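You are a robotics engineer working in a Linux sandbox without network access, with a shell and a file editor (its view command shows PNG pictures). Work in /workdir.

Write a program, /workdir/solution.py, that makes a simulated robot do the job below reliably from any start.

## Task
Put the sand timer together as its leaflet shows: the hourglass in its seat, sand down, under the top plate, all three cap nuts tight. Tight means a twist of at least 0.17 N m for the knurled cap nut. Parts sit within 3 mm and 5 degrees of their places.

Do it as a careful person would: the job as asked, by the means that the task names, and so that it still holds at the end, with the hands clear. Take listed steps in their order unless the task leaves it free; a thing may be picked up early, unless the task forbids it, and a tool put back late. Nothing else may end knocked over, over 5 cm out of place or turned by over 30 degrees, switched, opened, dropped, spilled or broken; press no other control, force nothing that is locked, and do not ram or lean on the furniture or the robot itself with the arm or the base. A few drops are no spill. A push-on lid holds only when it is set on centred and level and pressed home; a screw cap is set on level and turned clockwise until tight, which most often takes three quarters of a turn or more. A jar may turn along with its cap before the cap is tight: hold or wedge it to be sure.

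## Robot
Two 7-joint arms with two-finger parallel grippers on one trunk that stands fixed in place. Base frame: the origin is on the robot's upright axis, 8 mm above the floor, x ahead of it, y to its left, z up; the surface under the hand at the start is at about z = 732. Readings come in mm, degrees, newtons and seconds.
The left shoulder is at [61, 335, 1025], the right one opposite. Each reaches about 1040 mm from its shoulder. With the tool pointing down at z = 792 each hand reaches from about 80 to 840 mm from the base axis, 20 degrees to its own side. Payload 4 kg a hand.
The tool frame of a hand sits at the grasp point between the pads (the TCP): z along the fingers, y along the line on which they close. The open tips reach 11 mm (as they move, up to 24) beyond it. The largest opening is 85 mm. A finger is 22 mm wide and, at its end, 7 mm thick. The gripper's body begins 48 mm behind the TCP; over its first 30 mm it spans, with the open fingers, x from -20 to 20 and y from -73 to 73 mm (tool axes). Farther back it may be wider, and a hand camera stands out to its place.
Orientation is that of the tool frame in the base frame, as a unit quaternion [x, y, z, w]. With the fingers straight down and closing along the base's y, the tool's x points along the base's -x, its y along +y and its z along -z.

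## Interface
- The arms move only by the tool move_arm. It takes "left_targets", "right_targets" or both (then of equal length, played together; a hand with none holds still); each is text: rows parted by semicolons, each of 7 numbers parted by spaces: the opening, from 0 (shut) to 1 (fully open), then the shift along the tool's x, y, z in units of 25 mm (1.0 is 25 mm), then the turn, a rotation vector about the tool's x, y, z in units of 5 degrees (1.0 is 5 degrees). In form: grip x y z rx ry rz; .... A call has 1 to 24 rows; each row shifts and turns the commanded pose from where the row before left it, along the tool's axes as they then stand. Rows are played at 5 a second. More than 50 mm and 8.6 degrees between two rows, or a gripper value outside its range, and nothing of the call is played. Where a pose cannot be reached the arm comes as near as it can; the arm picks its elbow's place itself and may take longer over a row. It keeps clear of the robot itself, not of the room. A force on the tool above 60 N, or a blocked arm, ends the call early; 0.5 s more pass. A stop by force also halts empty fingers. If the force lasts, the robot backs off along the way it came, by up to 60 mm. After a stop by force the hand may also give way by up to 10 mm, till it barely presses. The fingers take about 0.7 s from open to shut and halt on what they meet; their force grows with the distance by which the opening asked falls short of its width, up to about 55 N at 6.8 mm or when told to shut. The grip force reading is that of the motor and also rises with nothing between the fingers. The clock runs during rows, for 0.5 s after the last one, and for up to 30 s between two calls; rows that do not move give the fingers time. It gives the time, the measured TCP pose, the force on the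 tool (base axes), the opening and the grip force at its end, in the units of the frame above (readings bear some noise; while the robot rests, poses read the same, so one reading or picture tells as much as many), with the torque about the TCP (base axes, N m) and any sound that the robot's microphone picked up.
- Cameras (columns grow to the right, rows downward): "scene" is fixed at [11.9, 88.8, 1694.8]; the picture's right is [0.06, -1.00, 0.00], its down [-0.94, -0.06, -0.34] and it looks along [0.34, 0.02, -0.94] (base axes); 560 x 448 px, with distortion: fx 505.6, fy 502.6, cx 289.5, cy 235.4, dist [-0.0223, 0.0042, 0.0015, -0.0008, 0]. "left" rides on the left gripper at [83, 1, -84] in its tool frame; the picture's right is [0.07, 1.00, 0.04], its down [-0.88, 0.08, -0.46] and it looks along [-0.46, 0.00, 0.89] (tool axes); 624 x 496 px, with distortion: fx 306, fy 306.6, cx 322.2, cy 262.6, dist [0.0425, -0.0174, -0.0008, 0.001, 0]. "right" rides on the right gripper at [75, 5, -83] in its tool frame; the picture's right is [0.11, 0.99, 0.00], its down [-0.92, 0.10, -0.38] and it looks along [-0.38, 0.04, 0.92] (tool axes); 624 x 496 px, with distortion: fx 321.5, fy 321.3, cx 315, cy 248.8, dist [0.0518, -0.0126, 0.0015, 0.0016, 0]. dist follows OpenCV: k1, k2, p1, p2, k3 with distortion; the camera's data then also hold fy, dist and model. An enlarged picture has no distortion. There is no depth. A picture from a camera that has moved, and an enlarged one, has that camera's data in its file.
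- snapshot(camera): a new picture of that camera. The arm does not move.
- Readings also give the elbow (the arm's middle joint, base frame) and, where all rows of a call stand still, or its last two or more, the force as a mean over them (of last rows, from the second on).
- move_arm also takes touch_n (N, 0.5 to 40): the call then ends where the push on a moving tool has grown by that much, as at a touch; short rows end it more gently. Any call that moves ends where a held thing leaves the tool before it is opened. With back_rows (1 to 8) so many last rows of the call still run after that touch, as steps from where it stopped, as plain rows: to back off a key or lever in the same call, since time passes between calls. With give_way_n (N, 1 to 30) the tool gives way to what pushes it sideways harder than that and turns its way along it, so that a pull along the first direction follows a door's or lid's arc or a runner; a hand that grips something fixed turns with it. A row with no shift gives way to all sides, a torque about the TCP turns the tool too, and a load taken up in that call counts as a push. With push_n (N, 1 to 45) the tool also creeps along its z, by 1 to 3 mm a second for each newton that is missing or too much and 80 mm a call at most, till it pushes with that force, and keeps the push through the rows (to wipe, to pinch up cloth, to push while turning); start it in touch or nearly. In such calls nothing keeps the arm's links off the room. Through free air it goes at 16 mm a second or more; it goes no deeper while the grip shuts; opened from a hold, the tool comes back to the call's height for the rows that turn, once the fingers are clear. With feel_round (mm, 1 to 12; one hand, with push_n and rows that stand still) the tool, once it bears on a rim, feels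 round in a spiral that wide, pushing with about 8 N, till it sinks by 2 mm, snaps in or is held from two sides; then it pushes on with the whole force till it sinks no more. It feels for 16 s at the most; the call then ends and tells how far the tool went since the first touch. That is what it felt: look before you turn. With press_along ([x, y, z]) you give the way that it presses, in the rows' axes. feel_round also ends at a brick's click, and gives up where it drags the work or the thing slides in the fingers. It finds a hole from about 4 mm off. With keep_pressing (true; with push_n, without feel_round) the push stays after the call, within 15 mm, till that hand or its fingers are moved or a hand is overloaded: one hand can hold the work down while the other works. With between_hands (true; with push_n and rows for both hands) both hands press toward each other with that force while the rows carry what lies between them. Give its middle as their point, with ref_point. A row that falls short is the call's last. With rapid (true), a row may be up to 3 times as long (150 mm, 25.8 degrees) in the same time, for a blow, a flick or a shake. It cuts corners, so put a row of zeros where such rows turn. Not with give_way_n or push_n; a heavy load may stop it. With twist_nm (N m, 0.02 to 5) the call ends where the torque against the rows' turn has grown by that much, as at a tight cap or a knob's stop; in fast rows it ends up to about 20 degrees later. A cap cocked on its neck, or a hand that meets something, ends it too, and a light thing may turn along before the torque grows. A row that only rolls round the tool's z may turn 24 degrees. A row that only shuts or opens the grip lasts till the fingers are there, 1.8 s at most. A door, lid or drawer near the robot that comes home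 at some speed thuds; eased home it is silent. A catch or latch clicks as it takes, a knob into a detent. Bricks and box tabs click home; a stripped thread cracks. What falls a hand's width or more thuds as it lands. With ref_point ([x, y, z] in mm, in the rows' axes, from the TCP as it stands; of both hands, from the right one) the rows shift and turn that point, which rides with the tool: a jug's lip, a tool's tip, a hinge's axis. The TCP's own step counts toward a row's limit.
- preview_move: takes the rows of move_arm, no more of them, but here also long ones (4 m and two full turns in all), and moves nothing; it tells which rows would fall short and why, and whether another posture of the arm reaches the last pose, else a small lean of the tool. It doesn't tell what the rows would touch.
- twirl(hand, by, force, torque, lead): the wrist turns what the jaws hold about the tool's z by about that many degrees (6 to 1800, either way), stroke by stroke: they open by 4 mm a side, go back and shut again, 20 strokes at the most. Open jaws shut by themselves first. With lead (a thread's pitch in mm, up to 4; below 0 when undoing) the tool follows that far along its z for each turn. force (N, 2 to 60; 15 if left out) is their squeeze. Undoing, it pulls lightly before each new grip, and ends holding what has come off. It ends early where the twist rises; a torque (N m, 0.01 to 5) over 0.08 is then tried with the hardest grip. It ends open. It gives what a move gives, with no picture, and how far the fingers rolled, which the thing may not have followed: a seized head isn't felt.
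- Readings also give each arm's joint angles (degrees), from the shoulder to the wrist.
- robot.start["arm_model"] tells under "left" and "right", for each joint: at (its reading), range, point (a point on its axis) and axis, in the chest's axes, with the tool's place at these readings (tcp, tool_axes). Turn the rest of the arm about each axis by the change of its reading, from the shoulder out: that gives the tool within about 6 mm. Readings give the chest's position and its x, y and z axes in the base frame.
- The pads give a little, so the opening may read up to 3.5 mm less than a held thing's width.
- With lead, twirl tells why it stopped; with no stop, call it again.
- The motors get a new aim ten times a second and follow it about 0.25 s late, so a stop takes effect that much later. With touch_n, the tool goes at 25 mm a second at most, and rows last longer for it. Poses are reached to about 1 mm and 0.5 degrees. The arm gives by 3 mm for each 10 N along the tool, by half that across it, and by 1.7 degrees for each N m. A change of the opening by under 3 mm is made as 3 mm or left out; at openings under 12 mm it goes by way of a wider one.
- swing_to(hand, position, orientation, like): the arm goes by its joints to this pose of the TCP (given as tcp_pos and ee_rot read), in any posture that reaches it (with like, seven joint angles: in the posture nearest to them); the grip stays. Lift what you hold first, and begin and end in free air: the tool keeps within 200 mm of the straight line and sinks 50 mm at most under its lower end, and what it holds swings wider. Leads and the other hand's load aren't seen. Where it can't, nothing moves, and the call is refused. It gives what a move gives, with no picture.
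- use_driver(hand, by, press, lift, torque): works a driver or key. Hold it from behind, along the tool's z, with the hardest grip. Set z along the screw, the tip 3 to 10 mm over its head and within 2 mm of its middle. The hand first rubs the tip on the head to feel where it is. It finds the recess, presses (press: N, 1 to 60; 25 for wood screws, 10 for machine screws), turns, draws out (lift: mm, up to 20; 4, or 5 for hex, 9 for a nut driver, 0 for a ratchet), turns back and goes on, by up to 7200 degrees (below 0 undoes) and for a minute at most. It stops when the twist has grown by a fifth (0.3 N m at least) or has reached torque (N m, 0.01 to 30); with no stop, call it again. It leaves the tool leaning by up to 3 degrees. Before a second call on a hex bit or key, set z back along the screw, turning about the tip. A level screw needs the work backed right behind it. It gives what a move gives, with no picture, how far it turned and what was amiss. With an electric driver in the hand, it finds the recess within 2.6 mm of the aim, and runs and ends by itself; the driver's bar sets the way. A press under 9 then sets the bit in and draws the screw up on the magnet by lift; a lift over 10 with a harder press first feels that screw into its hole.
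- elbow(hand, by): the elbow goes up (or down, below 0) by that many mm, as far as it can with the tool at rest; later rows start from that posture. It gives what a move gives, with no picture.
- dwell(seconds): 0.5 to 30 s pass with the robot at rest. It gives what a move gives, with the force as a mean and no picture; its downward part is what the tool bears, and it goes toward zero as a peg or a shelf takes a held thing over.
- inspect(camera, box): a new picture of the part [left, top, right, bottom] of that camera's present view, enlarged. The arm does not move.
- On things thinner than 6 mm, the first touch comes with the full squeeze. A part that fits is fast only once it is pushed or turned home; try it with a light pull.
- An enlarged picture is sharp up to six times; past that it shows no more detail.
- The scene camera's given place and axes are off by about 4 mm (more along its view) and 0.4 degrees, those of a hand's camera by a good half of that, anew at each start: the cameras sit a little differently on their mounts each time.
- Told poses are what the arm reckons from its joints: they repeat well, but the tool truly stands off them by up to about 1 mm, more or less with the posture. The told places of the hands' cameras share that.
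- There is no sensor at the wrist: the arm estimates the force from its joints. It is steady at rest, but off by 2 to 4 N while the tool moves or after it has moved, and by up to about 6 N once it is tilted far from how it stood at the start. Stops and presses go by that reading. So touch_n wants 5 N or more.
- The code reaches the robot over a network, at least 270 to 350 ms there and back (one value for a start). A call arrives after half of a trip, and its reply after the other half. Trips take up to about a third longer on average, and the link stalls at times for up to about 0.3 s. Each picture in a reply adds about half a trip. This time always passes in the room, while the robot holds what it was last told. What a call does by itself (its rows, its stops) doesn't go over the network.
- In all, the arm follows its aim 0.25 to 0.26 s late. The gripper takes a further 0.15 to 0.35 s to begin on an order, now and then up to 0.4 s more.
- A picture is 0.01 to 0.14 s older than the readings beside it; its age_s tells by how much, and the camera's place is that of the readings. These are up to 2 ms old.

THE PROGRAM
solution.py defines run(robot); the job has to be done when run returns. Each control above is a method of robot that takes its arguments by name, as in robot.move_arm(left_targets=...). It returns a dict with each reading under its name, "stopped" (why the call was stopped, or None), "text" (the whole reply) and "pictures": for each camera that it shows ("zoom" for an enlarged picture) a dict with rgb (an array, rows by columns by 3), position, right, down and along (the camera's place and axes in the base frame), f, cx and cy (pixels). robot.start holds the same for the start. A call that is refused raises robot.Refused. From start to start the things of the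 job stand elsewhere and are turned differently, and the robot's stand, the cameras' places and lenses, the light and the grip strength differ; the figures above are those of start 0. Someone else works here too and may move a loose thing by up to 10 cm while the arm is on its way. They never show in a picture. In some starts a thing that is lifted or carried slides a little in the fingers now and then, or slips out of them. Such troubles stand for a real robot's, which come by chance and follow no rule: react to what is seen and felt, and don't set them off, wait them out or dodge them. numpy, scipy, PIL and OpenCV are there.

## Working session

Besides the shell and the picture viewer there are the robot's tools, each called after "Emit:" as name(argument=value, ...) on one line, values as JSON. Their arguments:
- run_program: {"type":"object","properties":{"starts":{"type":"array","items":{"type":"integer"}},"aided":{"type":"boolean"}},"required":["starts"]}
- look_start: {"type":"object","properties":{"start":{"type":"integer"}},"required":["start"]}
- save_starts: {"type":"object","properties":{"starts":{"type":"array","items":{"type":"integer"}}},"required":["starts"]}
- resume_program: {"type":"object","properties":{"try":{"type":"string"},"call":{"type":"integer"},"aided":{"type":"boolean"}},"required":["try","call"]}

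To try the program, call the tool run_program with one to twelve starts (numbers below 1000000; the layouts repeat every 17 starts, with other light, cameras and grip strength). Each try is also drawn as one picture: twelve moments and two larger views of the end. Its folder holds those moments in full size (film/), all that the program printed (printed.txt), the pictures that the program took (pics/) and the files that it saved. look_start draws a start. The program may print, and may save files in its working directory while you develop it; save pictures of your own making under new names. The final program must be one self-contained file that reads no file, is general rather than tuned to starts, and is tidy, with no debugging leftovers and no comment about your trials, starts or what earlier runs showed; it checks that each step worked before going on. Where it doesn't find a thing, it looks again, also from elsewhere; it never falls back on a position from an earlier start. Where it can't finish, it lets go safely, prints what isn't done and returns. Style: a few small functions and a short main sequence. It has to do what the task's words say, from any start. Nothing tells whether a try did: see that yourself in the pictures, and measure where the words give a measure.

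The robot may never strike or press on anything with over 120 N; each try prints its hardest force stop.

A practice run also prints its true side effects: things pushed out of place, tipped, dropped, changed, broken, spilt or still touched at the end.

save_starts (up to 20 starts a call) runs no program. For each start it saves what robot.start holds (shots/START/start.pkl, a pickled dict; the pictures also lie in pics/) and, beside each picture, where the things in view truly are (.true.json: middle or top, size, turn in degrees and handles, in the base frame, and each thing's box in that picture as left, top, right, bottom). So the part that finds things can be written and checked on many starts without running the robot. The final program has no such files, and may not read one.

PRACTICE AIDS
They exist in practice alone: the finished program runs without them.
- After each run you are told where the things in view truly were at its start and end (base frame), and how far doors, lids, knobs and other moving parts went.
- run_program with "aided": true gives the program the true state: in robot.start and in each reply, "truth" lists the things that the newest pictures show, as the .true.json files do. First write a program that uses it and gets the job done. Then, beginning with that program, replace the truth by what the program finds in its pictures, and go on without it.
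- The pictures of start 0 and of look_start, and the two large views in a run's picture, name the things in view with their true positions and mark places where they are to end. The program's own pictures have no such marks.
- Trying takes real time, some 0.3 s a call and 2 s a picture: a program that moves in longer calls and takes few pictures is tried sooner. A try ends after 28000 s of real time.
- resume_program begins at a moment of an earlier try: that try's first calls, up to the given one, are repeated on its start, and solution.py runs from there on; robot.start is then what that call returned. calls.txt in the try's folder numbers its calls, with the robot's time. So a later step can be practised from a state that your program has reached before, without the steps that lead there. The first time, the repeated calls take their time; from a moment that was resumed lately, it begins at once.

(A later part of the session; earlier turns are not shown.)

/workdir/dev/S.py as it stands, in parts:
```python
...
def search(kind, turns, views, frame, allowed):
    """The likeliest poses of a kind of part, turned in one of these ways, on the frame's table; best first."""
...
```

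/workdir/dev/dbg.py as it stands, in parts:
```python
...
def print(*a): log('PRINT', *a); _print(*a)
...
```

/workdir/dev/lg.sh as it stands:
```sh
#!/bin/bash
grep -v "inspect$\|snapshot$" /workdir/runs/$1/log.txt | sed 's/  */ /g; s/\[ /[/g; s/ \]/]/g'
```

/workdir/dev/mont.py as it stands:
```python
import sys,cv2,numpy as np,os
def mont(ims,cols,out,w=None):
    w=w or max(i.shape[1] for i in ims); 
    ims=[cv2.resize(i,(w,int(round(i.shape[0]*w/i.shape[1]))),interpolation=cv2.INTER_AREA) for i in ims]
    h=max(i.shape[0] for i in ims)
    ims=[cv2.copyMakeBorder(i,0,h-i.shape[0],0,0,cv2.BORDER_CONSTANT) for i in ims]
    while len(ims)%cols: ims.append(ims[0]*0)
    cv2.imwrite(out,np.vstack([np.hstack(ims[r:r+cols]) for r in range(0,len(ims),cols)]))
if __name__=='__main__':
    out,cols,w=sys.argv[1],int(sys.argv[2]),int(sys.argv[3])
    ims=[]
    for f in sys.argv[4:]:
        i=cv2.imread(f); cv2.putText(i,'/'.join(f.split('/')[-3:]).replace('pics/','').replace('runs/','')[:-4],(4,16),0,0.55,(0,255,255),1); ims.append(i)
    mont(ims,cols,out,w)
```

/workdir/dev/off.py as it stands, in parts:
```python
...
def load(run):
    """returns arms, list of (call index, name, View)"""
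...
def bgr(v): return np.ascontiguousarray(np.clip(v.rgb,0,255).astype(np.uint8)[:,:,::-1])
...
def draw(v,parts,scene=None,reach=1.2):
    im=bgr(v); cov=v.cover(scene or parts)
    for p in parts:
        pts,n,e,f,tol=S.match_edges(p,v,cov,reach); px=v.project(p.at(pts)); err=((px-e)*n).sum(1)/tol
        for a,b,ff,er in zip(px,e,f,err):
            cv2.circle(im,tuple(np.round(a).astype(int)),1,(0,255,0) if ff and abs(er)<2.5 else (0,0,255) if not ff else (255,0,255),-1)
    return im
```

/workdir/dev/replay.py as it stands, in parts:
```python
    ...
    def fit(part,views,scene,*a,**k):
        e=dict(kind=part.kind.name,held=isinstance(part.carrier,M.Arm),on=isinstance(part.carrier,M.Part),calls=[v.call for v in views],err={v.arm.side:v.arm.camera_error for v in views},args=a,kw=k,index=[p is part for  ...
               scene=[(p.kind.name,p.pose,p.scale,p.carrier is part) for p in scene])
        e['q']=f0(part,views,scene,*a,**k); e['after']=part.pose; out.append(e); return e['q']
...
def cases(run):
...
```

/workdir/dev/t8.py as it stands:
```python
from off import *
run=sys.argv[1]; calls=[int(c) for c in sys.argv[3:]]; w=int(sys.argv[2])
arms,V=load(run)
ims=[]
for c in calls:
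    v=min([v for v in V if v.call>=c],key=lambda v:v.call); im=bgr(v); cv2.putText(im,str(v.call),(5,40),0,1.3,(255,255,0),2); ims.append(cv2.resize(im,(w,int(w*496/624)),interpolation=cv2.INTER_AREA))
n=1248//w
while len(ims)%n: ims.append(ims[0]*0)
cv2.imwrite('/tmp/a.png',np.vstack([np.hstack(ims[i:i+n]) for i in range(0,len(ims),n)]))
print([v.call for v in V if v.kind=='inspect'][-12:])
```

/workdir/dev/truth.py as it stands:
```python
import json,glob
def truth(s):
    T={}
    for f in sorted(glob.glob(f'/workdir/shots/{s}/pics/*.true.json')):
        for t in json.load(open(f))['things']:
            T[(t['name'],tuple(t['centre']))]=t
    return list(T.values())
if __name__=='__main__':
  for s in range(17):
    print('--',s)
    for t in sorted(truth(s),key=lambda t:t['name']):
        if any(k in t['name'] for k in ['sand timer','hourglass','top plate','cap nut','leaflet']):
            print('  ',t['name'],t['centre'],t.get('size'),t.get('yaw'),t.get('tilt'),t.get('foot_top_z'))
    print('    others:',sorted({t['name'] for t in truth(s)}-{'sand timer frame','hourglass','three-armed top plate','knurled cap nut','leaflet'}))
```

```bash
cd /workdir; for s in 38 40 42; do echo == $s; dev/lg.sh 020_start$s | grep "left the tool; the c\|EXAM" | grep -v PRINT | cut -c1-130; done
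```

```text
== 38
 EXAM hourglass up 1 [368.76 -283.71 808.98] axis [0. 0. 1.] 1.00 1.00 0.18 0.16 0.05 0.10 0.03 0.01 0.02 0.02 0.08 0.04 0.00 0.00
62 put_hourglass>travel r t132 [477.2, -210.5, 945.3] h-40.6 l-0.1 F [-1.6, 0.8, 0.8] w 0.0 38.2 q7 -66.2 ez 1407.9 stopped in row
== 40
 EXAM hourglass up 1 [479.11 48.45 818.07] axis [0. 0. 1.] 1.00 1.00 0.00 0.00 0.00 0.01 0.01 0.07 0.11 0.18 0.06 0.05 0.01 0.00
58 pick r t124 [479.7, 48.9, 936.4] h45.3 l-0.4 F [-0.1, 1.3, 1.0] w 0.0 32.3 q7 -16.5 ez 1318.2 stopped in row 5 (right hand): th
 EXAM hourglass up 1 [479.49 49.31 818.07] axis [0. 0. 1.] 1.00 1.00 0.00 0.00 0.00 0.01 0.01 0.07 0.11 0.18 0.13 0.05 0.11 0.00
 EXAM top plate up 1 [493.2 217.79 754.61] axis [0. 0. 1.] 1.00 0.09 0.04 0.09 0.04 0.15 0.03 0.15 0.03 0.12 0.03 0.13 0.02 0.14 b
 EXAM top plate up 1 [428. -82.52 754.61] axis [0. 0. 1.] 1.00 0.10 0.04 0.16 0.02 0.14 0.15 0.21 0.05 0.16 0.02 0.17 0.11 0.22 bo
162 put_plate>travel r t343 [456.2, -115.5, 873.1] h131.1 l-0.4 F [0.3, 1.3, 0.7] w 0.0 33.5 q7 74.7 ez 1359.1 stopped in row 4 (r
 EXAM top plate up 1 [444.22 -98.4 754.61] axis [0. 0. 1.] 1.00 0.11 0.03 0.16 0.04 0.15 0.15 0.21 0.05 0.18 0.04 0.16 0.15 0.21 b
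 EXAM cap nut up 1 [497.63 -9.79 756.67] axis [0. 0. 1.] 1.00 1.00 0.44 0.46 0.40 0.45 0.42 0.44 0.49 0.47 0.48 0.46 0.37 0.39 bor
 EXAM cap nut up 1 [661.89 46.43 756.67] axis [0. 0. 1.] 1.00 1.00 0.40 0.41 0.43 0.41 0.42 0.38 0.38 0.37 0.36 0.34 0.41 0.38 bor
 EXAM cap nut up 1 [470.54 81.06 756.67] axis [0. -0. 1.] 1.00 1.00 0.39 0.41 0.36 0.36 0.40 0.42 0.49 0.47 0.44 0.44 0.41 0.36 bo
324 pick r t861 [469.8, 81.3, 823.9] h44.4 l-0.1 F [-1.0, 1.6, 1.0] w 0.0 31.0 q7 -5.8 ez 1300.8 stopped in row 6 (right hand): th
 EXAM cap nut up 1 [483.45 76.16 756.67] axis [0. 0. 1.] 1.00 1.00 0.41 0.44 0.47 0.41 0.41 0.41 0.50 0.47 0.44 0.37 0.40 0.44 bor
365 pick r t946 [482.9, 77.2, 824.9] h45.0 l0.2 F [-1.2, 1.0, 1.4] w 0.0 31.3 q7 -22.7 ez 1262.0 stopped in row 6 (right hand): th
 EXAM cap nut up 1 [491.85 67.14 756.67] axis [0. 0. 1.] 1.00 1.00 0.41 0.42 0.41 0.42 0.43 0.40 0.50 0.49 0.48 0.42 0.38 0.40 bor
 EXAM cap nut up 1 [658.28 93.37 756.67] axis [0. 0. 1.] 1.00 1.00 0.41 0.41 0.45 0.38 0.38 0.45 0.45 0.45 0.40 0.41 0.39 0.35 bor
488 set_down>creep l t1380 [531.9, -21.0, 876.4] h-37.1 l0.2 F [0.1, 0.8, -0.2] w 0.0 28.9 q7 -9.8 ez 1310.1 heard: thud stopped i
 EXAM cap nut up 0 [456.08 -107.2 759.31] axis [0.71 0.7 0.] 0.47 0.48 0.34 0.65 0.66 0.42 0.24 0.33 0.39 1.00 1.00 0.37 0.31 0.25
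 EXAM cap nut up 1 [490.7 -21.84 756.67] axis [-0. -0. 1.] 1.00 1.00 0.43 0.44 0.43 0.37 0.41 0.41 0.48 0.46 0.39 0.39 0.49 0.39 b
== 42
 EXAM hourglass up 1 [319.54 12.6 812.51] axis [0. 0. 1.] 1.00 1.00 0.00 0.00 0.00 0.00 0.00 0.08 0.11 0.22 0.15 0.03 0.06 0.01
 EXAM top plate up 1 [417.18 200.36 752.45] axis [0. 0. 1.] 1.00 0.17 0.18 0.04 0.15 0.01 0.14 0.02 0.18 0.04 0.14 0.01 0.14 0.01 
 EXAM top plate up 1 [383.54 238.83 752.45] axis [0. 0. 1.] 1.00 0.18 0.19 0.03 0.16 0.02 0.15 0.02 0.17 0.04 0.15 0.02 0.14 0.01 
129 put_plate>travel r t274 [359.7, 81.4, 990.3] h25.0 l0.2 F [1.7, -0.2, 0.9] w 0.0 64.6 q7 -49.3 ez 1364.1 heard: thud stopped i
 EXAM top plate up 1 [389.02 118.57 752.45] axis [0. 0. 1.] 1.00 0.18 0.17 0.06 0.15 0.01 0.14 0.01 0.17 0.04 0.16 0.01 0.15 0.01 
 EXAM cap nut up 1 [489.38 31.54 754.39] axis [0. 0. 1.] 1.00 1.00 0.43 0.47 0.50 0.40 0.50 0.48 0.45 0.52 0.50 0.53 0.52 0.42 bor
 EXAM cap nut up 1 [432.29 21.87 754.39] axis [0. 0. 1.] 1.00 1.00 0.47 0.45 0.44 0.43 0.37 0.51 0.44 0.50 0.47 0.48 0.42 0.43 bor
270 put_nut>travel r t709 [431.2, 22.5, 936.9] h45.5 l0.5 F [1.1, 0.4, 0.3] w 0.0 55.7 q7 -3.5 ez 1378.2 heard: thud stopped in ro
 EXAM cap nut up 0 [560.68 -43.3 756.9] axis [0.74 -0.67 0.] 0.49 0.43 0.46 0.28 0.31 0.35 1.00 1.00 0.44 0.33 0.28 0.32 0.64 0.66
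313 set_down>travel r t793 [529.6, -15.1, 990.2] h123.8 l-0.1 F [1.0, -0.8, -0.4] w 0.0 64.7 q7 63.5 ez 1297.0 heard: thud stopped
 EXAM cap nut up 1 [388.68 -11.92 754.39] axis [0. 0. 1.] 1.00 1.00 0.45 0.47 0.50 0.43 0.40 0.42 0.49 0.41 0.52 0.38 0.49 0.42 bo
354 pick r t876 [389.3, -11.8, 823.1] h45.2 l0.0 F [1.0, -1.4, 0.7] w 0.0 46.2 q7 -30.4 ez 1333.1 stopped in row 6 (right hand): t
 EXAM cap nut up 1 [405.95 -37.27 754.39] axis [0. 0. 1.] 1.00 1.00 0.42 0.45 0.45 0.42 0.45 0.43 0.48 0.50 0.52 0.48 0.43 0.42 bo
 EXAM cap nut up 1 [412.87 89.22 754.39] axis [0. 0. 1.] 1.00 1.00 0.48 0.48 0.48 0.44 0.42 0.48 0.47 0.56 0.44 0.40 0.35 0.43 bor
```

```bash
cd /workdir; dev/lg.sh 020_start43 | grep -v ERR | sed -n 15,62p | cut -c1-190; for s in 36 37 38 39 40 41 42 44 45 46 50; do dev/lg.sh 020_start$s | grep "CAL" | cut -c1-50 | tr '\n' '|'; echo; done
```

```text
19 survey>travel r t40 [359.8, -320.1, 1075.5] h-89.8 l0.2 F [-1.2, -1.2, 0.1] w 85.2 0.0 q7 -91.6 ez 1445.1
21 survey>travel r t42 [339.8, -119.3, 1074.9] h-75.3 l0.4 F [-0.6, -0.2, -0.8] w 85.2 0.2 q7 -115.9 ez 1443.1
23 survey>travel r t45 [560.5, -119.7, 1075.2] h-74.8 l0.1 F [0.2, -2.1, 1.1] w 85.2 0.2 q7 -104.9 ez 1372.1
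25 survey>travel r t48 [580.3, -319.8, 1074.7] h-90.2 l-0.4 F [-0.8, -1.2, -2.0] w 85.2 0.1 q7 -96.7 ez 1388.0
 FIT frame 8 q0.97 d [-0.84 0.14 2.39] [0. 0. -0.28] at [529.24 -40.37 742.39] 35.7 s1.013
 CAL q0.97 [529.56 -40.04 742.15] 36.0 s1.014 [0.04 0.38 -0.3] [0.01 -0.02 -0.03]
 FIT hourglass 8 q0.96 d [0.99 -0.26 0.] [0. 0. 0.52] at [390.99 -62.76 742.15] 0.5 s1.014
 FIT top plate 8 q1.00 d [1.69 0.9 0.] [0. 0. 0.32] at [480.46 116.86 742.15] 48.3 s1.014
 FIT cap nut 8 q1.00 d [0.21 0.96 0.] [0. 0. 0.58] at [330.21 -209.04 742.15] 0.6 s1.014
 FIT cap nut 8 q0.94 d [-0.56 -0.64 0.] [0. 0. 0.02] at [396.94 -170.64 742.15] 0.0 s1.014
 FIT cap nut 8 q1.00 d [-0.14 0.86 0.] [0. 0. 0.14] at [307.36 70.86 742.15] 0.1 s1.014
27 measure r t54 [508.6, -52.5, 1053.7] h-83.0 l0.2 F [-0.1, -2.8, 2.1] w 85.2 0.1 q7 -122.1 ez 1382.0
 FIT frame 1 q0.97 d [0.04 0.57 0.] [0. 0. -0.12] at [529.26 -39.56 742.15] 35.9 s1.014
29 measure r t59 [509.1, -53.2, 1053.4] h32.0 l0.1 F [-1.4, -2.5, 0.8] w 85.2 0.1 q7 -17.4 ez 1363.1
 FIT frame 1 q0.99 d [-0.47 -2.95 0.] [0. 0. 0.08] at [530.6 -42.22 742.15] 35.9 s1.014
31 measure r t63 [510.2, -56.1, 1053.1] h152.0 l0.0 F [0.6, -1.1, -0.4] w 85.2 0.0 q7 91.1 ez 1317.2
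 FIT frame 1 q1.00 d [2.27 0.8 0.] [0. 0. -0.06] at [531.97 -40.24 742.15] 35.9 s1.014
33 measure r t66 [555.1, -51.9, 957.8] h151.9 l0.0 F [-1.3, -0.7, 0.0] w 85.2 0.0 q7 92.2 ez 1272.0
 FIT frame 1 q0.98 d [-0.3 0.17 0.] [0. 0. -0.27] at [531.63 -40.28 742.15] 35.6 s1.014
35 measure r t70 [510.6, -53.7, 958.2] h31.9 l-0.1 F [-0.4, -2.1, -1.3] w 85.2 0.1 q7 -20.8 ez 1344.9
 FIT frame 1 q0.98 d [-2.11 -0.87 0.] [0. 0. 0.32] at [530.42 -42.22 742.15] 35.9 s1.014
37 measure r t75 [528.4, -17.7, 958.2] h-83.4 l-0.0 F [-0.1, -1.4, 0.2] w 85.2 0.0 q7 -124.4 ez 1349.1
 FIT frame 1 q0.95 d [0.03 2.01 0.] [0. 0. 0.19] at [529.26 -40.57 742.15] 36.1 s1.014
 CAL q0.99 [530.42 -40.98 744.61] 35.9 s1.012 [-0.74 0.15 -1.02] [-0.02 -0.11 0.07]
39 measure>touch_height>travel r t80 [562.0, -15.2, 990.1] h32.0 l0.1 F [-2.1, -0.5, 0.5] w 0.0 68.6 q7 -16.4 ez 1312.9
40 measure>touch_height>creep r t83 [561.8, -14.4, 944.8] h31.8 l-0.0 F [1.0, -1.9, 1.4] w 0.0 68.2 q7 -18.0 ez 1304.1
41 measure>touch_height>feel r t86 [561.8, -13.8, 930.8] h31.8 l0.3 F [0.3, -0.6, 0.2] w 0.0 68.3 q7 -18.5 ez 1301.9 stopped in row 15 (right hand): TOUCH 
 FEEL [0.62 -0.15 14.26] [-0.2 0.3 0.19]
42 measure>free_spot>reaches preview_move every row is in reach
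43 measure>touch_height>travel r t90 [530.8, -219.3, 989.0] h13.8 l-0.5 F [-0.8, -0.3, -0.5] w 0.0 67.9 q7 -16.5 ez 1382.9
44 measure>touch_height>creep r t97 [530.0, -220.2, 870.5] h13.8 l-0.1 F [0.1, -1.1, -0.9] w 0.0 68.2 q7 -21.7 ez 1351.9
45 measure>touch_height>creep r t101 [528.5, -220.2, 784.6] h13.8 l-0.2 F [2.9, -1.6, 0.2] w 0.0 68.7 q7 -26.5 ez 1313.8
46 measure>touch_height>feel r t104 [529.0, -221.0, 775.1] h13.8 l-0.1 F [0.7, -0.4, 0.2] w 0.0 68.7 q7 -26.9 ez 1310.0 stopped in row 9 (right hand): TOUCH t
 FEEL [-1.21 0.74 9.01] [0.13 -0.1 -0.12]
 CAL q0.95 [530.37 -41.03 751.6] 35.8 s0.979 [0.87 1.75 -1.77] [-0.27 0.23 0.17]
47 examine>travel r t108 [343.4, -100.1, 995.5] h39.0 l0.4 F [-1.8, -1.3, 1.0] w 85.2 0.3 q7 -16.8 ez 1427.1
 EXAM hourglass up 1 [390.58 -65.13 815.25] axis [0. 0. 1.] 0.99 1.00 0.00 0.00 0.00 0.00 0.00 0.00 0.11 0.09 0.00 0.00 0.01 0.00
49 plan_grasp>reaches preview_move every row is in reach
50 pick>travel r t112 [389.6, -64.2, 995.3] h45.1 l-0.1 F [-0.8, -0.3, 1.0] w 43.6 0.0 q7 -14.4 ez 1402.9
51 pick>creep r t114 [391.0, -65.3, 972.6] h45.0 l-0.1 F [-0.4, -0.3, 0.1] w 43.6 0.1 q7 -15.4 ez 1398.9
52 pick>creep r t117 [391.4, -65.4, 932.3] h45.0 l0.3 F [-0.1, -1.3, -1.3] w 43.6 0.1 q7 -17.9 ez 1389.1
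 FIT hourglass 1 q1.00 d [-3.63 -0.49 0.] [0. 0. 2.21] at [392.8 -62.21 751.6] -132.8 s0.979
54 pick>creep r t120 [392.1, -61.9, 911.9] h47.2 l-0.1 F [-1.0, -0.3, 1.5] w 43.6 0.0 q7 -17.9 ez 1381.0
55 pick>creep r t121 [392.8, -62.6, 898.1] h47.0 l-0.3 F [-1.6, -1.7, 2.3] w 43.6 0.1 q7 -18.7 ez 1376.0
56 pick>creep r t123 [393.4, -62.0, 892.0] h47.2 l0.4 F [-1.4, -1.3, 1.6] w 43.6 0.1 q7 -19.1 ez 1374.9
57 pick>jaws r t125 [393.4, -62.1, 892.2] h47.2 l0.4 F [-1.4, -1.4, 1.8] w 27.2 85.9 q7 -19.1 ez 1374.9
58 pick r t127 [392.4, -62.2, 942.9] h47.1 l0.4 F [-1.4, 0.8, -2.1] w 27.2 85.5 q7 -15.4 ez 1391.0
59 put_hourglass r t129 [391.9, -60.7, 943.6] h83.7 l0.4 F [-0.8, -2.5, -3.6] w 27.2 85.8 q7 14.6 ez 1376.1
 CAL q0.99 [526.71 -164.83 726.73] -35.4 s0.957 [0| CAL q1.00 [526.64 -164.32 727.41] -35.7 s0.957 [-| CAL q1.00 [526.68 -164.31 730.5] -35.7 s0.966 [0.|
 CAL q0.96 [475.56 -17.36 741.49] -8.9 s0.983 [1.0| CAL q0.99 [473.35 -16.62 739.43] -8.7 s0.996 [2.0| CAL q0.99 [473.37 -16.6 739.4] -8.7 s1.000 [-0.29|
 CAL q0.98 [476.17 -211.27 737.77] 2.8 s1.073 [0.2| CAL q0.99 [476.27 -210.74 739.42] 3.2 s1.073 [-0.| CAL q0.99 [476.33 -210.71 738.5] 3.2 s1.084 [0.46|
 CAL q0.98 [441.5 -185.19 749.86] 52.0 s0.971 [0.3| CAL q1.00 [443.11 -184.66 751.35] 52.2 s0.972 [-1| CAL q0.99 [443.15 -184.65 748.7] 52.2 s0.980 [1.5|
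 CAL q0.96 [594.92 -178.19 747.73] -53.5 s1.070 [1| CAL q1.00 [594. -177.1 748.29] -53.7 s1.074 [2.26| CAL q0.99 [594.04 -177.12 747.8] -53.8 s1.081 [0.|
 CAL q0.99 [516.41 -144.19 740.2] -49.4 s1.085 [0.| CAL q1.00 [514.32 -143.84 738.82] -48.9 s1.094 [1| CAL q1.00 [514.31 -143.83 741.9] -48.9 s1.094 [-1|
 CAL q0.99 [472.11 -159.15 743.53] -37.1 s1.013 [0| CAL q0.98 [470.65 -159.89 743.85] -37.1 s1.018 [0| CAL q0.97 [470.68 -159.88 746.] -37.1 s1.023 [0.1|
 CAL q0.97 [510.64 90.25 741.52] -0.2 s0.976 [-0.2| CAL q1.00 [509.37 90.64 742.] 0.0 s0.989 [-1.24 1| CAL q0.99 [509.38 90.64 741.6] 0.0 s0.991 [0.12 0|
 CAL q0.98 [353.77 83.78 735.08] -20.6 s1.019 [-0.| CAL q0.95 [352.28 83.3 736.8] -21.0 s1.020 [-2.08| CAL q0.95 [352.32 83.23 733.8] -21.2 s1.031 [-0. |
 CAL q0.97 [512.14 -85.15 743.73] -15.6 s1.043 [0.| CAL q1.00 [509.91 -85.63 744.89] -15.6 s1.051 [1.| CAL q0.99 [509.94 -85.61 745.7] -15.6 s1.055 [-1.|
 CAL q0.97 [375.5 -54.01 733.87] 49.5 s0.939 [-0.4| CAL q1.00 [374.27 -53.2 731.33] 49.6 s0.950 [-0.6| CAL q0.99 [374.28 -53.18 733.] 49.6 s0.955 [-1.18|
```

```bash
cd /workdir; for s in 36 37 38 39 40 41 42 43 44 45 46 50; do echo -n "$s: "; dev/lg.sh 020_start$s | grep -A1 ">feel" | grep -v "^--" | paste - - | python3 -c "
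import sys,re
for l in sys.stdin:
    m=re.search(r'row (\d+)',l); f=re.search(r'FEEL \[(.*?)\]',l); who=l.split()[1].split('>')[0].replace('put_','')[:2]
    if m and f: print(who,'%s/%.1f'%(m.group(1),float(f.group(1).split()[2])),end='; ')
print()"; done
```

```text
36: me 12/11.4; me 12/12.9; ho 15/15.6; ho 12/11.0; ho 11/11.4; ho 12/11.4; wi 13/16.1; ho 11/10.9; ho 15/15.9; pl 21/30.9; nu 12/10.8; nu 13/13.7; nu 11/10.7; nu 12/13.2; nu 11/10.8; nu 14/13.7; 
37: me 15/15.4; me 15/16.0; ho 12/10.6; ho 16/16.0; pl 20/30.7; nu 12/11.2; nu 11/14.1; nu 12/11.3; nu 13/13.7; nu 12/11.3; nu 14/13.6; 
38: me 14/15.1; me 14/16.9; 
39: me 15/17.4; me 14/18.6; ho 12/10.8; ho 15/16.1; pl 20/29.9; nu 10/10.9; nu 12/14.7; se 15/20.1; nu 10/10.8; nu 14/14.7; se 16/20.1; nu 10/10.5; nu 13/15.1; 
40: me 15/15.3; me 13/16.5; ho 11/10.8; ho 15/16.0; se 15/19.7; pl 21/32.1; nu 12/11.1; nu 15/13.3; se 17/19.4; nu 12/11.0; nu 14/13.4; se 17/10.9; nu 12/11.1; nu 14/13.5; 
41: me 12/12.9; me 12/12.9; se 16/20.3; ho 11/10.3; ho 15/16.4; pl 21/32.4; nu 11/10.7; nu 14/14.8; nu 12/10.6; nu 15/14.6; nu 12/11.2; nu 14/14.7; 
42: me 12/13.0; me 10/13.8; ho 12/10.8; ho 15/16.1; pl 21/31.6; nu 12/11.0; nu 14/13.9; nu 11/11.0; nu 13/13.6; nu 11/10.8; nu 14/14.2; 
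43: me 15/14.3; me 9/9.0; ho 12/11.4; ho 13/11.6; ho 13/12.3; ho 15/12.9; ho 14/13.0; ho 17/18.2; 
44: me 15/16.1; me 15/16.4; ho 13/11.0; ho 15/15.8; pl 21/30.9; nu 11/11.4; nu 12/14.7; nu 12/10.8; nu 13/14.8; nu 11/11.2; nu 14/14.8; 
45: me 14/17.3; me 16/19.0; ho 12/10.7; ho 16/16.0; wi 8/9.1; pl 21/31.3; nu 12/10.9; nu 13/14.4; nu 12/11.1; nu 14/13.9; se 15/20.0; nu 3/-1.7; wi 24/35.5; 
46: me 14/14.6; me 12/15.2; ho 12/10.8; ho 15/16.1; pl 21/31.8; nu 11/10.9; nu 14/14.4; nu 12/10.9; nu 15/14.5; nu 13/11.2; nu 15/14.3; 
50: me 13/13.7; me 11/14.3; ho 12/10.5; ho 14/15.2; pl 20/29.7; nu 11/11.0; nu 12/13.5; nu 11/11.2; nu 12/13.5; nu 10/11.0; nu 12/13.4; 
```

```bash
cd /workdir; dev/lg.sh 020_start45 | grep -v ERR | awk '/put_nut>travel/{c++} c>=1' | head -34 | cut -c1-170; echo ...; dev/lg.sh 020_start45 | grep -v ERR | grep -B22 -A3 "FIT cap nut held 1 q0.07" | cut -c1-170
```

```text
178 put_nut>travel l t345 [319.5, 56.9, 977.3] h-51.1 l-0.6 F [-0.9, -0.2, -0.1] w 21.7 86.7 q7 -2.4 ez 1431.0
 FIT frame 1 q1.00 d [0.63 0.26 0.] [0. 0. -0.03] at [352.23 83.32 733.8] -21.1 s1.031
180 put_nut>mount>look l t347 [320.1, 57.2, 947.3] h-50.9 l-0.7 F [0.1, -0.9, 1.6] w 21.7 86.8 q7 -3.5 ez 1426.0
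 FIT frame 1 q1.00 d [-0.2 0.1 0.] [0. 0. 0.03] at [352.08 83.48 733.8] -21.1 s1.031
 FIT cap nut held 1 q1.00 d [0.55 0.48 0.] [-0. 0. 0.] at [-0.6 -0.4 27.4] 129.0 s1.031
183 put_nut>mount>sunk>creep l t350 [317.2, 54.1, 942.1] h-50.9 l-0.2 F [1.0, -1.1, 0.6] w 21.7 86.9 q7 -4.4 ez 1425.0
184 put_nut>mount>sunk>creep l t351 [316.8, 53.7, 936.2] h-50.9 l-0.1 F [1.5, -0.5, 1.8] w 21.7 86.4 q7 -4.1 ez 1424.0
185 put_nut>mount>sunk>feel l t354 [316.6, 53.7, 925.2] h-50.9 l-0.1 F [0.8, -1.5, 0.1] w 21.7 86.9 q7 -4.6 ez 1422.0 stopped in row 12 (left hand): TOUCH t
 FEEL [0.22 0.37 10.9] [-0.22 0.12 -0.08]
186 put_nut>mount>look l t356 [320.6, 57.2, 949.0] h-51.1 l-0.1 F [-1.8, -1.4, 0.0] w 21.3 86.5 q7 -2.7 ez 1427.0
 FIT frame 1 q1.00 d [-0.15 -1.26 0.] [0. 0. 0.07] at [351.48 82.36 733.8] -21.0 s1.031
 FIT cap nut held 1 q1.00 d [-0.16 0.49 -0.] [-0. 0. 0.] at [-0.43 0.08 27.5] 128.9 s1.031
189 put_nut>mount>sunk>creep l t358 [319.5, 56.3, 941.9] h-51.2 l-0.2 F [-2.2, -1.7, 1.3] w 21.3 87.1 q7 -3.3 ez 1424.9
190 put_nut>mount>sunk>creep l t359 [320.1, 55.7, 937.2] h-50.7 l-0.1 F [0.4, -2.7, 1.8] w 21.3 86.3 q7 -3.9 ez 1424.0
191 put_nut>mount>sunk>feel l t363 [319.0, 55.6, 921.8] h-50.7 l-0.1 F [-0.4, -1.1, 1.5] w 21.3 86.8 q7 -4.7 ez 1421.0 stopped in row 13 (left hand): TOUCH t
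 FEEL [-0.12 1.03 14.41] [0.04 0.13 -0.27]
192 put_nut>mount>let_go>jaws l t364 [320.4, 55.9, 921.8] h-50.7 l-0.2 F [-0.7, -0.5, 0.6] w 31.9 0.1 q7 -4.6 ez 1420.9
193 put_nut>mount>let_go l t367 [320.4, 55.6, 979.2] h-50.7 l-0.1 F [-0.2, -0.1, -0.8] w 31.9 0.0 q7 -2.2 ez 1431.0
 FIT frame 1 q1.00 d [0.48 -1. 0.] [0. 0. -0.53] at [351.57 81.25 733.8] -21.5 s1.031
 FIT cap nut 1 q1.00 d [0.01 0.06 0.] [0. 0. 0.37] at [-20.65 -35.76 160.81] 128.8 s1.031
196 tighten>hold_frame>travel l t369 [320.2, 55.6, 978.8] h-47.0 l-0.3 F [-1.2, -0.9, 0.4] w 31.9 0.0 q7 -6.2 ez 1431.0
 FIT frame 1 q1.00 d [-0.22 -0.07 0.] [0. 0. 0.01] at [351.34 81.26 733.8] -21.5 s1.031
198 tighten>hold_frame>plan_hold>reaches preview_move every row is in reach
199 tighten>hold_frame r t376 [453.4, -36.1, 986.4] h123.4 l59.7 F [1.1, 2.0, -0.7] w 26.4 0.2 q7 132.7 ez 1328.1
200 tighten>hold_frame r t377 [460.1, 4.2, 979.0] h138.7 l64.7 F [1.6, 3.7, -2.0] w 26.4 0.1 q7 129.1 ez 1255.8
 FIT frame 1 q1.00 d [-0.05 0.11 0.] [0. 0. 0.03] at [351.33 81.39 733.8] -21.5 s1.031
202 tighten>hold_frame>creep r t383 [456.3, 7.6, 859.3] h138.3 l65.2 F [1.5, 3.4, -1.0] w 26.4 0.0 q7 139.1 ez 1193.1
203 tighten>hold_frame>creep r t384 [453.1, 11.0, 852.1] h138.3 l65.1 F [0.6, 2.1, -2.4] w 26.4 0.1 q7 139.6 ez 1189.8
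204 tighten>hold_frame>creep r t387 [426.2, 34.7, 835.6] h138.3 l65.1 F [1.7, 2.4, -1.6] w 26.4 0.1 q7 141.5 ez 1191.9
205 tighten>hold_frame>creep r t390 [398.3, 58.1, 818.5] h138.3 l65.1 F [0.6, 1.9, -1.7] w 26.4 0.1 q7 143.3 ez 1191.0
206 tighten>hold_frame>jaws r t392 [398.5, 57.8, 818.4] h138.2 l65.1 F [1.6, 2.3, -1.6] w 9.7 86.2 q7 143.7 ez 1191.1
207 tighten>gap_under_nut l t394 [319.9, 55.7, 950.7] h-47.1 l-0.4 F [2.7, -0.5, 0.4] w 31.9 0.2 q7 -7.3 ez 1427.0
 FIT frame 1 q0.91 d [0.08 0.02 0.] [0. 0. 0.] at [351.41 81.38 733.8] -21.5 s1.031
 FIT cap nut 1 q1.00 d [-0.02 0.11 0.08] [0. 0. -0.] at [-20.66 -35.81 160.89] 128.5 s1.031
...
391 pick>travel l t892 [289.5, -80.3, 979.5] h-45.2 l-0.2 F [0.4, -1.2, -0.2] w 38.8 0.1 q7 -29.7 ez 1393.9
392 pick>creep l t898 [291.4, -82.8, 859.9] h-45.1 l0.1 F [-0.1, 0.8, 2.7] w 38.8 0.1 q7 -35.2 ez 1360.2
393 pick>creep l t900 [291.4, -82.9, 839.6] h-45.1 l0.3 F [2.6, -1.6, 1.3] w 38.8 0.1 q7 -36.2 ez 1351.7
394 pick>creep l t902 [291.8, -81.9, 800.8] h-45.1 l0.1 F [1.0, -1.0, 1.8] w 38.8 0.1 q7 -37.8 ez 1335.1
 FIT cap nut 1 q1.00 d [-0.05 -0.29 0.] [0. -0. -0.22] at [291.94 -81.1 733.8] 134.8 s1.031
396 pick>creep l t905 [292.4, -81.2, 780.5] h-45.1 l0.1 F [0.0, -0.1, 0.6] w 38.8 0.0 q7 -38.6 ez 1324.9
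397 pick>creep l t906 [291.6, -81.3, 765.9] h-45.0 l-0.3 F [-0.5, 0.3, 1.4] w 38.8 0.0 q7 -39.9 ez 1314.9
398 pick>creep l t908 [291.9, -81.0, 760.8] h-45.1 l0.2 F [-0.8, -1.2, 0.9] w 38.8 0.1 q7 -40.9 ez 1313.9
399 pick>jaws l t910 [292.0, -80.7, 760.6] h-45.1 l0.2 F [-0.8, -1.2, 1.1] w 21.3 86.8 q7 -40.9 ez 1313.9
400 pick l t912 [291.9, -81.0, 810.3] h-45.1 l0.2 F [0.8, -0.2, 0.2] w 21.3 86.9 q7 -38.2 ez 1338.9
401 put_nut>travel l t918 [372.4, 43.8, 977.5] h-102.5 l0.4 F [-1.6, -1.2, 1.1] w 21.3 87.1 q7 39.2 ez 1402.0
402 put_nut>travel l t919 [387.3, 66.5, 977.4] h-113.5 l0.4 F [0.8, -1.4, 0.0] w 21.3 86.3 q7 52.4 ez 1401.0
 FIT frame 1 q0.94 d [1.27 -0.31 0.] [0. 0. 0.23] at [352.8 82.89 733.8] -23.1 s1.031
404 put_nut>mount>look l t922 [389.1, 65.3, 946.0] h-113.4 l0.3 F [-0.2, 1.7, 1.6] w 21.3 86.5 q7 49.4 ez 1390.9
 FIT frame 1 q0.98 d [0.03 0.02 0.] [0. 0. 0.03] at [352.83 82.89 733.8] -23.0 s1.031
 FIT cap nut held 1 q0.64 d [1.83 -0.4 0.] [0. 0. 0.] at [-1.7 0.08 26.79] 66.5 s1.031
407 put_nut>mount>sunk>creep l t924 [385.9, 66.9, 941.9] h-112.8 l0.2 F [0.0, 1.0, 1.8] w 21.3 86.9 q7 48.7 ez 1390.1
408 put_nut>mount>sunk>creep l t925 [385.5, 67.0, 937.2] h-112.8 l0.3 F [-0.3, -0.4, 5.2] w 21.3 86.6 q7 48.3 ez 1390.1
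409 put_nut>mount>sunk>feel l t927 [385.9, 66.8, 937.2] h-112.8 l0.3 F [-1.4, -0.9, 2.5] w 21.3 86.5 q7 48.3 ez 1389.8 stopped in row 3 (left hand): TOUCH th
 FEEL [0.28 -0.02 -1.7] [0.13 0.09 -0.11]
410 put_nut>mount>look l t928 [390.9, 65.9, 961.3] h-112.8 l0.2 F [-0.1, -2.0, 1.1] w 21.3 86.9 q7 50.3 ez 1393.9
 FIT frame 1 q0.96 d [-0.17 0.14 0.] [0. 0. -0.05] at [352.72 83.09 733.8] -23.1 s1.031
 FIT cap nut held 1 q0.07 d [-0.58 0.06 0.] [0. 0. 0.] at [-1.17 0.22 39.5] 67.1 s1.031
PRINT Trouble: the cap nut is not where it was expected.
413 withdraw>make_safe>set_down>free_spot>reaches preview_move every row is in reach
414 withdraw>make_safe>set_down>travel l t933 [492.1, -20.1, 978.2] h-39.6 l0.2 F [1.3, 0.0, 0.5] w 21.3 86.5 q7 -11.8 ez 1350.8
```

```bash
cd /workdir; dev/lg.sh 020_start45 | grep -v ERR | grep -B16 "FIT cap nut 1 q0.00" | cut -c1-150;  dev/lg.sh 020_start45 | grep "FIT cap nut \(8\|16\)" | cut -c1-120| head -30; cd dev; python3 t8.py 020_start45 416 140 266 270 278 326 403 406 412 117
```

```text
 FIT frame 1 q0.99 d [0.03 -0.02 0.] [0. 0. -0.04] at [352. 82.04 733.8] -22.2 s1.031
273 tighten>hold_frame>plan_hold>reaches preview_move right hand would fall short: row 11, 12, 13, 14, 15, 16 (row 11: the arm would meet the robot's 
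274 tighten>hold_frame>plan_hold>reaches preview_move right hand would fall short: row 10, 11, 12, 15, 17 (row 10: the arm would meet the robot's body
275 tighten>hold_frame>plan_hold>reaches preview_move right hand would fall short: row 11, 12, 13, 14, 15, 16 (row 11: the arm would meet the robot's 
276 tighten>hold_frame>plan_hold>reaches preview_move right hand would fall short: row 10, 11, 12, 13, 14, 15, 16 (row 10: the arm would meet the robo
277 tighten>hold_frame>plan_hold>reaches preview_move right hand would fall short: row 10, 11, 12, 13, 14, 15, 16, 17 (row 10: the arm would meet the 
278 tighten>hold_frame>plan_hold>reaches preview_move every row is in reach
279 tighten>hold_frame r t668 [231.8, 76.9, 980.8] h-12.3 l65.1 F [1.8, -0.2, 2.6] w 26.0 0.0 q7 -151.1 ez 1331.1
 FIT frame 1 q0.99 d [-0.16 -0.04 0.] [0. 0. -0.01] at [351.84 82.05 733.8] -22.2 s1.031
281 tighten>hold_frame>creep r t674 [232.7, 77.7, 863.7] h-12.4 l65.1 F [0.5, -0.5, 3.0] w 26.0 0.0 q7 -163.5 ez 1255.9
282 tighten>hold_frame>creep r t676 [236.7, 77.0, 851.9] h-12.3 l64.9 F [2.7, -0.3, 2.2] w 26.0 0.1 q7 -164.5 ez 1248.2
283 tighten>hold_frame>creep r t679 [272.3, 66.2, 835.5] h-12.3 l65.1 F [0.4, -0.2, 2.2] w 26.0 0.0 q7 -166.1 ez 1242.9
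284 tighten>hold_frame>creep r t682 [308.3, 60.1, 818.7] h-12.0 l64.9 F [0.4, 0.7, 3.2] w 26.0 0.1 q7 -166.7 ez 1234.0
285 tighten>hold_frame>jaws r t684 [308.1, 60.0, 818.4] h-12.0 l64.9 F [0.3, -0.5, 2.6] w 9.7 86.7 q7 -166.8 ez 1234.0
286 tighten>gap_under_nut l t686 [390.3, 67.4, 951.3] h-38.7 l0.2 F [-0.3, -0.4, 2.1] w 31.9 0.2 q7 -11.2 ez 1412.1
 FIT frame 1 q0.93 d [0.57 1.42 0.] [0. 0. -0.83] at [352.9 83.16 733.8] -23.0 s1.031
 FIT cap nut 1 q0.00 d [0. 0. 0.] [0. 0. 0.] at [41.23 0. 160.81] 67.0 s1.031
 FIT cap nut 8 q0.99 d [-0.22 -0.05 0.] [0. 0. -0.07] at [329.78 -20.05 735.08] -0.1 s1.019
 FIT cap nut 8 q1.00 d [0.06 0.95 0.] [0. 0. 0.53] at [467.56 -51.55 735.08] 0.5 s1.019
 FIT cap nut 8 q1.00 d [0.92 0.1 0.] [0. 0. 0.8] at [248.42 237.6 735.08] 0.8 s1.019
 FIT cap nut 8 q0.99 d [-0.01 0.11 0.] [0. 0. 0.07] at [327.49 -19.89 733.8] 0.1 s1.031
 FIT cap nut 8 q1.00 d [-0.08 0.55 0.] [0. 0. 0.3] at [464.92 -51.95 733.8] 0.3 s1.031
 FIT cap nut 8 q0.94 d [1.33 0.19 0.] [0. 0. 0.12] at [246.33 240.19 733.8] 0.1 s1.031
 FIT cap nut 8 q0.90 d [1.52 0.33 0.] [0. 0. 0.05] at [246.52 240.33 733.8] 0.0 s1.031
 FIT cap nut 8 q0.74 d [-1.88 -0.68 0.] [0. 0. -0.25] at [458.12 -275.68 733.8] -0.3 s1.031
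 FIT cap nut 8 q0.76 d [-0.48 1.26 0.] [0. 0. -0.17] at [489.52 -256.24 733.8] -0.2 s1.031
 FIT cap nut 8 q0.72 d [5.22 2.22 0.] [0. 0. 0.11] at [450.22 -280.28 733.8] 0.1 s1.031
 FIT cap nut 8 q0.76 d [4.19 -2.78 0.] [0. 0. 0.11] at [481.69 -250.28 733.8] 0.1 s1.031
 FIT cap nut 8 q0.91 d [-4.63 9.45 0.] [0. 0. 0.17] at [372.87 41.95 733.8] 0.2 s1.031
 FIT cap nut 8 q0.91 d [1.84 0.43 0.] [0. 0. 0.2] at [246.84 240.43 733.8] 0.2 s1.031
 FIT cap nut 8 q0.73 d [-1.79 -0.7 0.] [0. 0. -0.36] at [458.21 -275.7 733.8] -0.4 s1.031
 FIT cap nut 8 q0.76 d [1.64 -1.13 0.] [0. 0. -0.28] at [489.14 -256.13 733.8] -0.3 s1.031
 FIT cap nut 8 q0.71 d [5.11 2.25 0.] [0. 0. 0.08] at [450.11 -280.25 733.8] 0.1 s1.031
 FIT cap nut 8 q0.78 d [5.81 -4.73 0.] [0. 0. 0.06] at [480.81 -249.73 733.8] 0.1 s1.031
 FIT cap nut 8 q0.81 d [-9.35 7.69 0.] [0. 0. -0.07] at [490.65 -257.31 733.8] -0.1 s1.031
 FIT cap nut 8 q0.77 d [-0.11 8.97 0.] [0. 0. -0.15] at [342.39 36.47 733.8] -0.1 s1.031
 FIT cap nut 8 q0.67 d [0. 2.08 0.5] [-0.97 -0. -0.] at [485.33 -262.92 744.78] -120.0 s1.031
 FIT cap nut 8 q0.68 d [0. 2.85 1.83] [-2.18 0. -0.] at [459.76 -282.91 744.78] -72.0 s1.031
 FIT cap nut 8 q0.71 d [0. 4.41 -1.64] [-1.4 0. -0.] at [476.84 -255.86 744.78] -104.0 s1.031
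 FIT cap nut 8 q0.64 d [0. -7.34 1.4] [5.46 0. 0.] at [441.11 -277.42 744.78] 144.0 s1.031
 FIT cap nut 8 q0.71 d [0. -10.02 -3.78] [3.48 -0. 0.] at [483.45 -260.24 744.78] -168.0 s1.031
 FIT cap nut 8 q0.72 d [0. 3.69 -5.25] [-2.4 -0. 0.] at [346.43 40.16 744.78] 48.0 s1.031
 FIT cap nut 8 q0.89 d [0. -0.57 -8.55] [0.13 -0. 0.] at [324.3 54.75 744.78] 48.0 s1.031
 FIT cap nut 8 q0.98 d [-0.26 0.34 0.] [0. 0. 0.99] at [449.74 -62.16 733.8] 1.0 s1.031
 FIT cap nut 8 q0.72 d [-1.64 -0.66 0.] [0. 0. -0.08] at [458.36 -275.66 733.8] -0.1 s1.031
 FIT cap nut 8 q0.78 d [-0.26 1.05 0.] [0. 0. 0.03] at [489.74 -256.45 733.8] 0.0 s1.031
 FIT cap nut 8 q0.74 d [5.27 2.33 0.] [0. 0. 0.1] at [450.27 -280.17 733.8] 0.1 s1.031
[287, 288, 326, 360, 370, 389, 395, 403, 405, 406, 411, 412]
```

View /tmp/a.png

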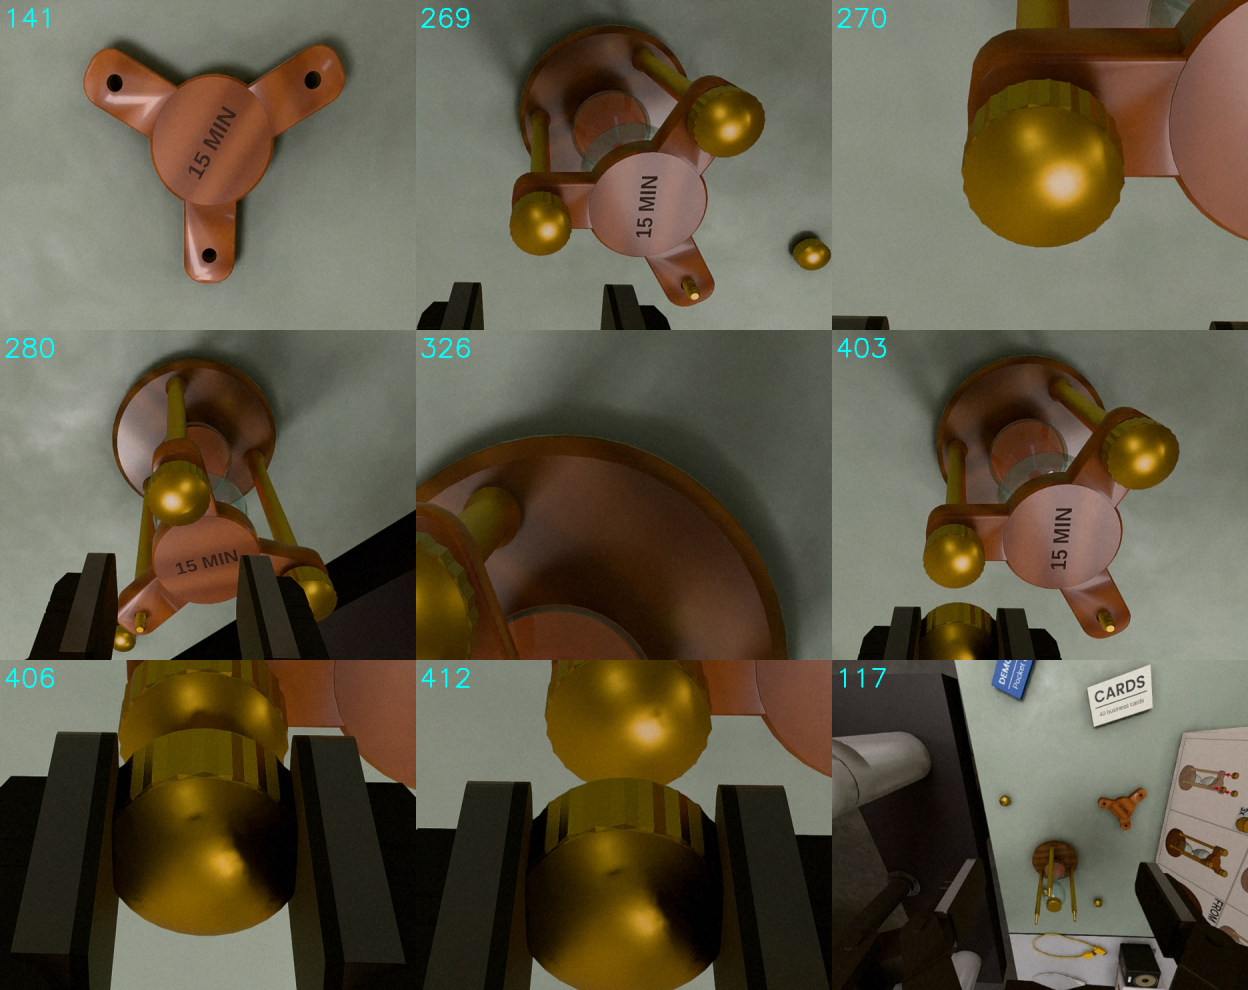

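```bash
cd /workdir/dev; cat replay.py; cat > t16.py <<'E'
from off import *
# usage: t16.py width run:call ...
w=int(sys.argv[1]); ims=[]; cache={}
for a in sys.argv[2:]:
    run,c=a.split(':'); 
    if run not in cache: cache[run]=load(run)[1]
    for c in c.split(','):
        v=min([v for v in cache[run] if v.call>=int(c)],key=lambda v:v.call); im=bgr(v); cv2.putText(im,run[9:]+':'+str(v.call),(5,40),0,1.3,(255,255,0),2); ims.append(cv2.resize(im,(w,int(w*496/624)),interpolation=cv2.INTER_AREA))
n=1248//w
while len(ims)%n: ims.append(ims[0]*0)
cv2.imwrite('/tmp/a.png',np.vstack([np.hstack(ims[i:i+n]) for i in range(0,len(ims),n)]))
E
cd ..; for s in 36 45; do grep -B1 "held 1 q0.59\|held 1 q0.40" runs/020_start$s/log.txt | cut -c1-80; done; for s in 36 37 38 39 40 41 42 43 44 45 46 50; do grep "FIT.* 1 q0.[0-8]" runs/020_start$s/log.txt | sed 's/ d .*//; s/ *FIT //' | tr '\n' ';'; echo; done
```

```text
"""replay a run with its own solution.py; dump inputs of each fit -> fits.pkl"""
import pickle,glob,os,sys,cv2,numpy as np,types
def replay(run):
    d='/workdir/runs/'+run
    if os.path.exists(d+'/fits.pkl'): return pickle.load(open(d+'/fits.pkl','rb'))
    rec=pickle.load(open(d+'/rec.pkl','rb')); ims={}
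    for f in sorted(glob.glob(d+'/pics/*.png')):
        im=cv2.imread(f)[:,:,::-1].copy(); ims[int(im.sum())]=im
    def fill(r):
        for c,p in r['pictures'].items(): p['rgb']=ims.get(p['rgb'],np.zeros((496,624,3),np.uint8))
        return r
    class R:
        class Refused(Exception): pass
        start=fill(rec[0][2]); i=0
        def __getattr__(s,n):
            def call(**kw):
                R.i+=1; assert rec[R.i][0]==n,(R.i,n,rec[R.i][0])
                if isinstance(rec[R.i][2],str): raise R.Refused(rec[R.i][2])
                return fill(rec[R.i][2])
            return call
    M=types.ModuleType('M'); sys.modules['M']=M
    exec(open(d+'/solution.py').read().split('# ======== debugging')[0],M.__dict__)
    init=M.View.__init__
    def vi(s,*a): init(s,*a); s.call=R.i
    M.View.__init__=vi; out=[]; f0=M.fit
    def fit(part,views,scene,*a,**k):
        e=dict(kind=part.kind.name,held=isinstance(part.carrier,M.Arm),on=isinstance(part.carrier,M.Part),calls=[v.call for v in views],err={v.arm.side:v.arm.camera_error for v in views},args=a,kw=k,index=[p is part for p in scene].index(True),
               scene=[(p.kind.name,p.pose,p.scale,p.carrier is part) for p in scene])
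        e['q']=f0(part,views,scene,*a,**k); e['after']=part.pose; out.append(e); return e['q']
    M.fit=fit; M.print=lambda *a:None
    try: M.run(R())
    except Exception as e: print(run,'replay ended',repr(e))
    pickle.dump(out,open(d+'/fits.pkl','wb')); return out
def cases(run):
    import off; S=off.S; F=replay(run); arms,V=off.load(run); V={v.call:v for v in V}
    K={k.name:k for k in (S.FRAME,S.HOURGLASS,S.PLATE,S.NUT)}
    for e in F:
        for s,er in e['err'].items(): arms[s].camera_error=er
        scene=[S.Part(K[n],p,s) for n,p,s,r in e['scene']]; part=scene[e['index']]
        for p,x in zip(scene,e['scene']):
            if x[3]: p.hand_to(part)
        yield e,part,[V[c] for c in e['calls']],scene
if __name__=='__main__':
    for r in sys.argv[1:]: print(r,len(replay(r)))
90 put_hourglass>mount>look>check_hold>locate>close_up inspect
   FIT hourglass held 1 q0.59 d [-0.19 -0.08 -0.22] [0.17 0.22 0.  ] at [ -0.25 
102 put_plate>mount>look>check_hold>locate>close_up inspect
   FIT top plate held 1 q0.40 d [-1.57  0.72  0.01] [ 0.03 -0.14  0.58] at [42.9
hourglass held 1 q0.63;hourglass held 1 q0.60;hourglass held 1 q0.63;hourglass held 1 q0.59;top plate  1 q0.89;frame  1 q0.86;frame  1 q0.87;
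frame  1 q0.88;

cap nut  1 q0.00;frame  1 q0.88;
frame  1 q0.86;cap nut  1 q0.85;frame  1 q0.86;frame  1 q0.88;
frame  1 q0.87;frame  1 q0.87;
top plate  1 q0.03;cap nut  1 q0.86;cap nut  1 q0.86;cap nut  1 q0.78;cap nut  1 q0.81;frame  1 q0.86;
hourglass held 1 q0.88;hourglass held 1 q0.73;top plate  1 q0.52;top plate  1 q0.48;top plate  1 q0.46;
top plate  1 q0.89;cap nut  1 q0.89;
top plate held 1 q0.40;frame  1 q0.89;frame  1 q0.86;cap nut  1 q0.00;cap nut held 1 q0.64;cap nut held 1 q0.07;

frame  1 q0.87;frame  1 q0.86;frame  1 q0.85;frame  1 q0.87;frame  1 q0.89;frame  1 q0.88;frame  1 q0.88;frame  1 q0.89;
```

```bash
cd /workdir/dev; (python3 replay.py 020_start36 020_start39 & python3 replay.py 020_start45 020_start42; wait); cat > t17.py <<'E'
from off import *
from replay import cases
# usage: t17.py width maxq runs
w=int(sys.argv[1]); ims=[]
for run in sys.argv[3:]:
    for e,part,views,scene in cases(run):
        if len(views)==1 and e['q']<float(sys.argv[2]) and (e['index']>0 or e['kind']=='frame'):
            q=S.fit(part,views,scene,*e['args'],**e['kw']); print(run,e['calls'],e['kind'],e['held'],'%.2f %.2f'%(e['q'],q))
            im=draw(views[0],[part],scene); cv2.putText(im,run[9:]+':'+str(e['calls'][0]),(5,40),0,1.3,(255,255,0),2); ims.append(cv2.resize(im,(w,int(w*496/624)),interpolation=cv2.INTER_AREA))
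n=1248//w
while len(ims)%n: ims.append(ims[0]*0)
cv2.imwrite('/tmp/a.png',np.vstack([np.hstack(ims[i:i+n]) for i in range(0,len(ims),n)]))
E
python3 t17.py 416 0.6 020_start36 020_start39 020_start45 020_start42
```

```text
020_start36 186
020_start39 201
020_start45 395
020_start42 255
020_start36 [90] hourglass True 0.59 0.59
020_start39 [111] cap nut False 0.00 0.00
020_start45 [102] top plate True 0.40 0.40
020_start45 [288] cap nut False 0.00 0.00
020_start45 [412] cap nut True 0.07 0.07
020_start42 [87] top plate False 0.03 0.03
```

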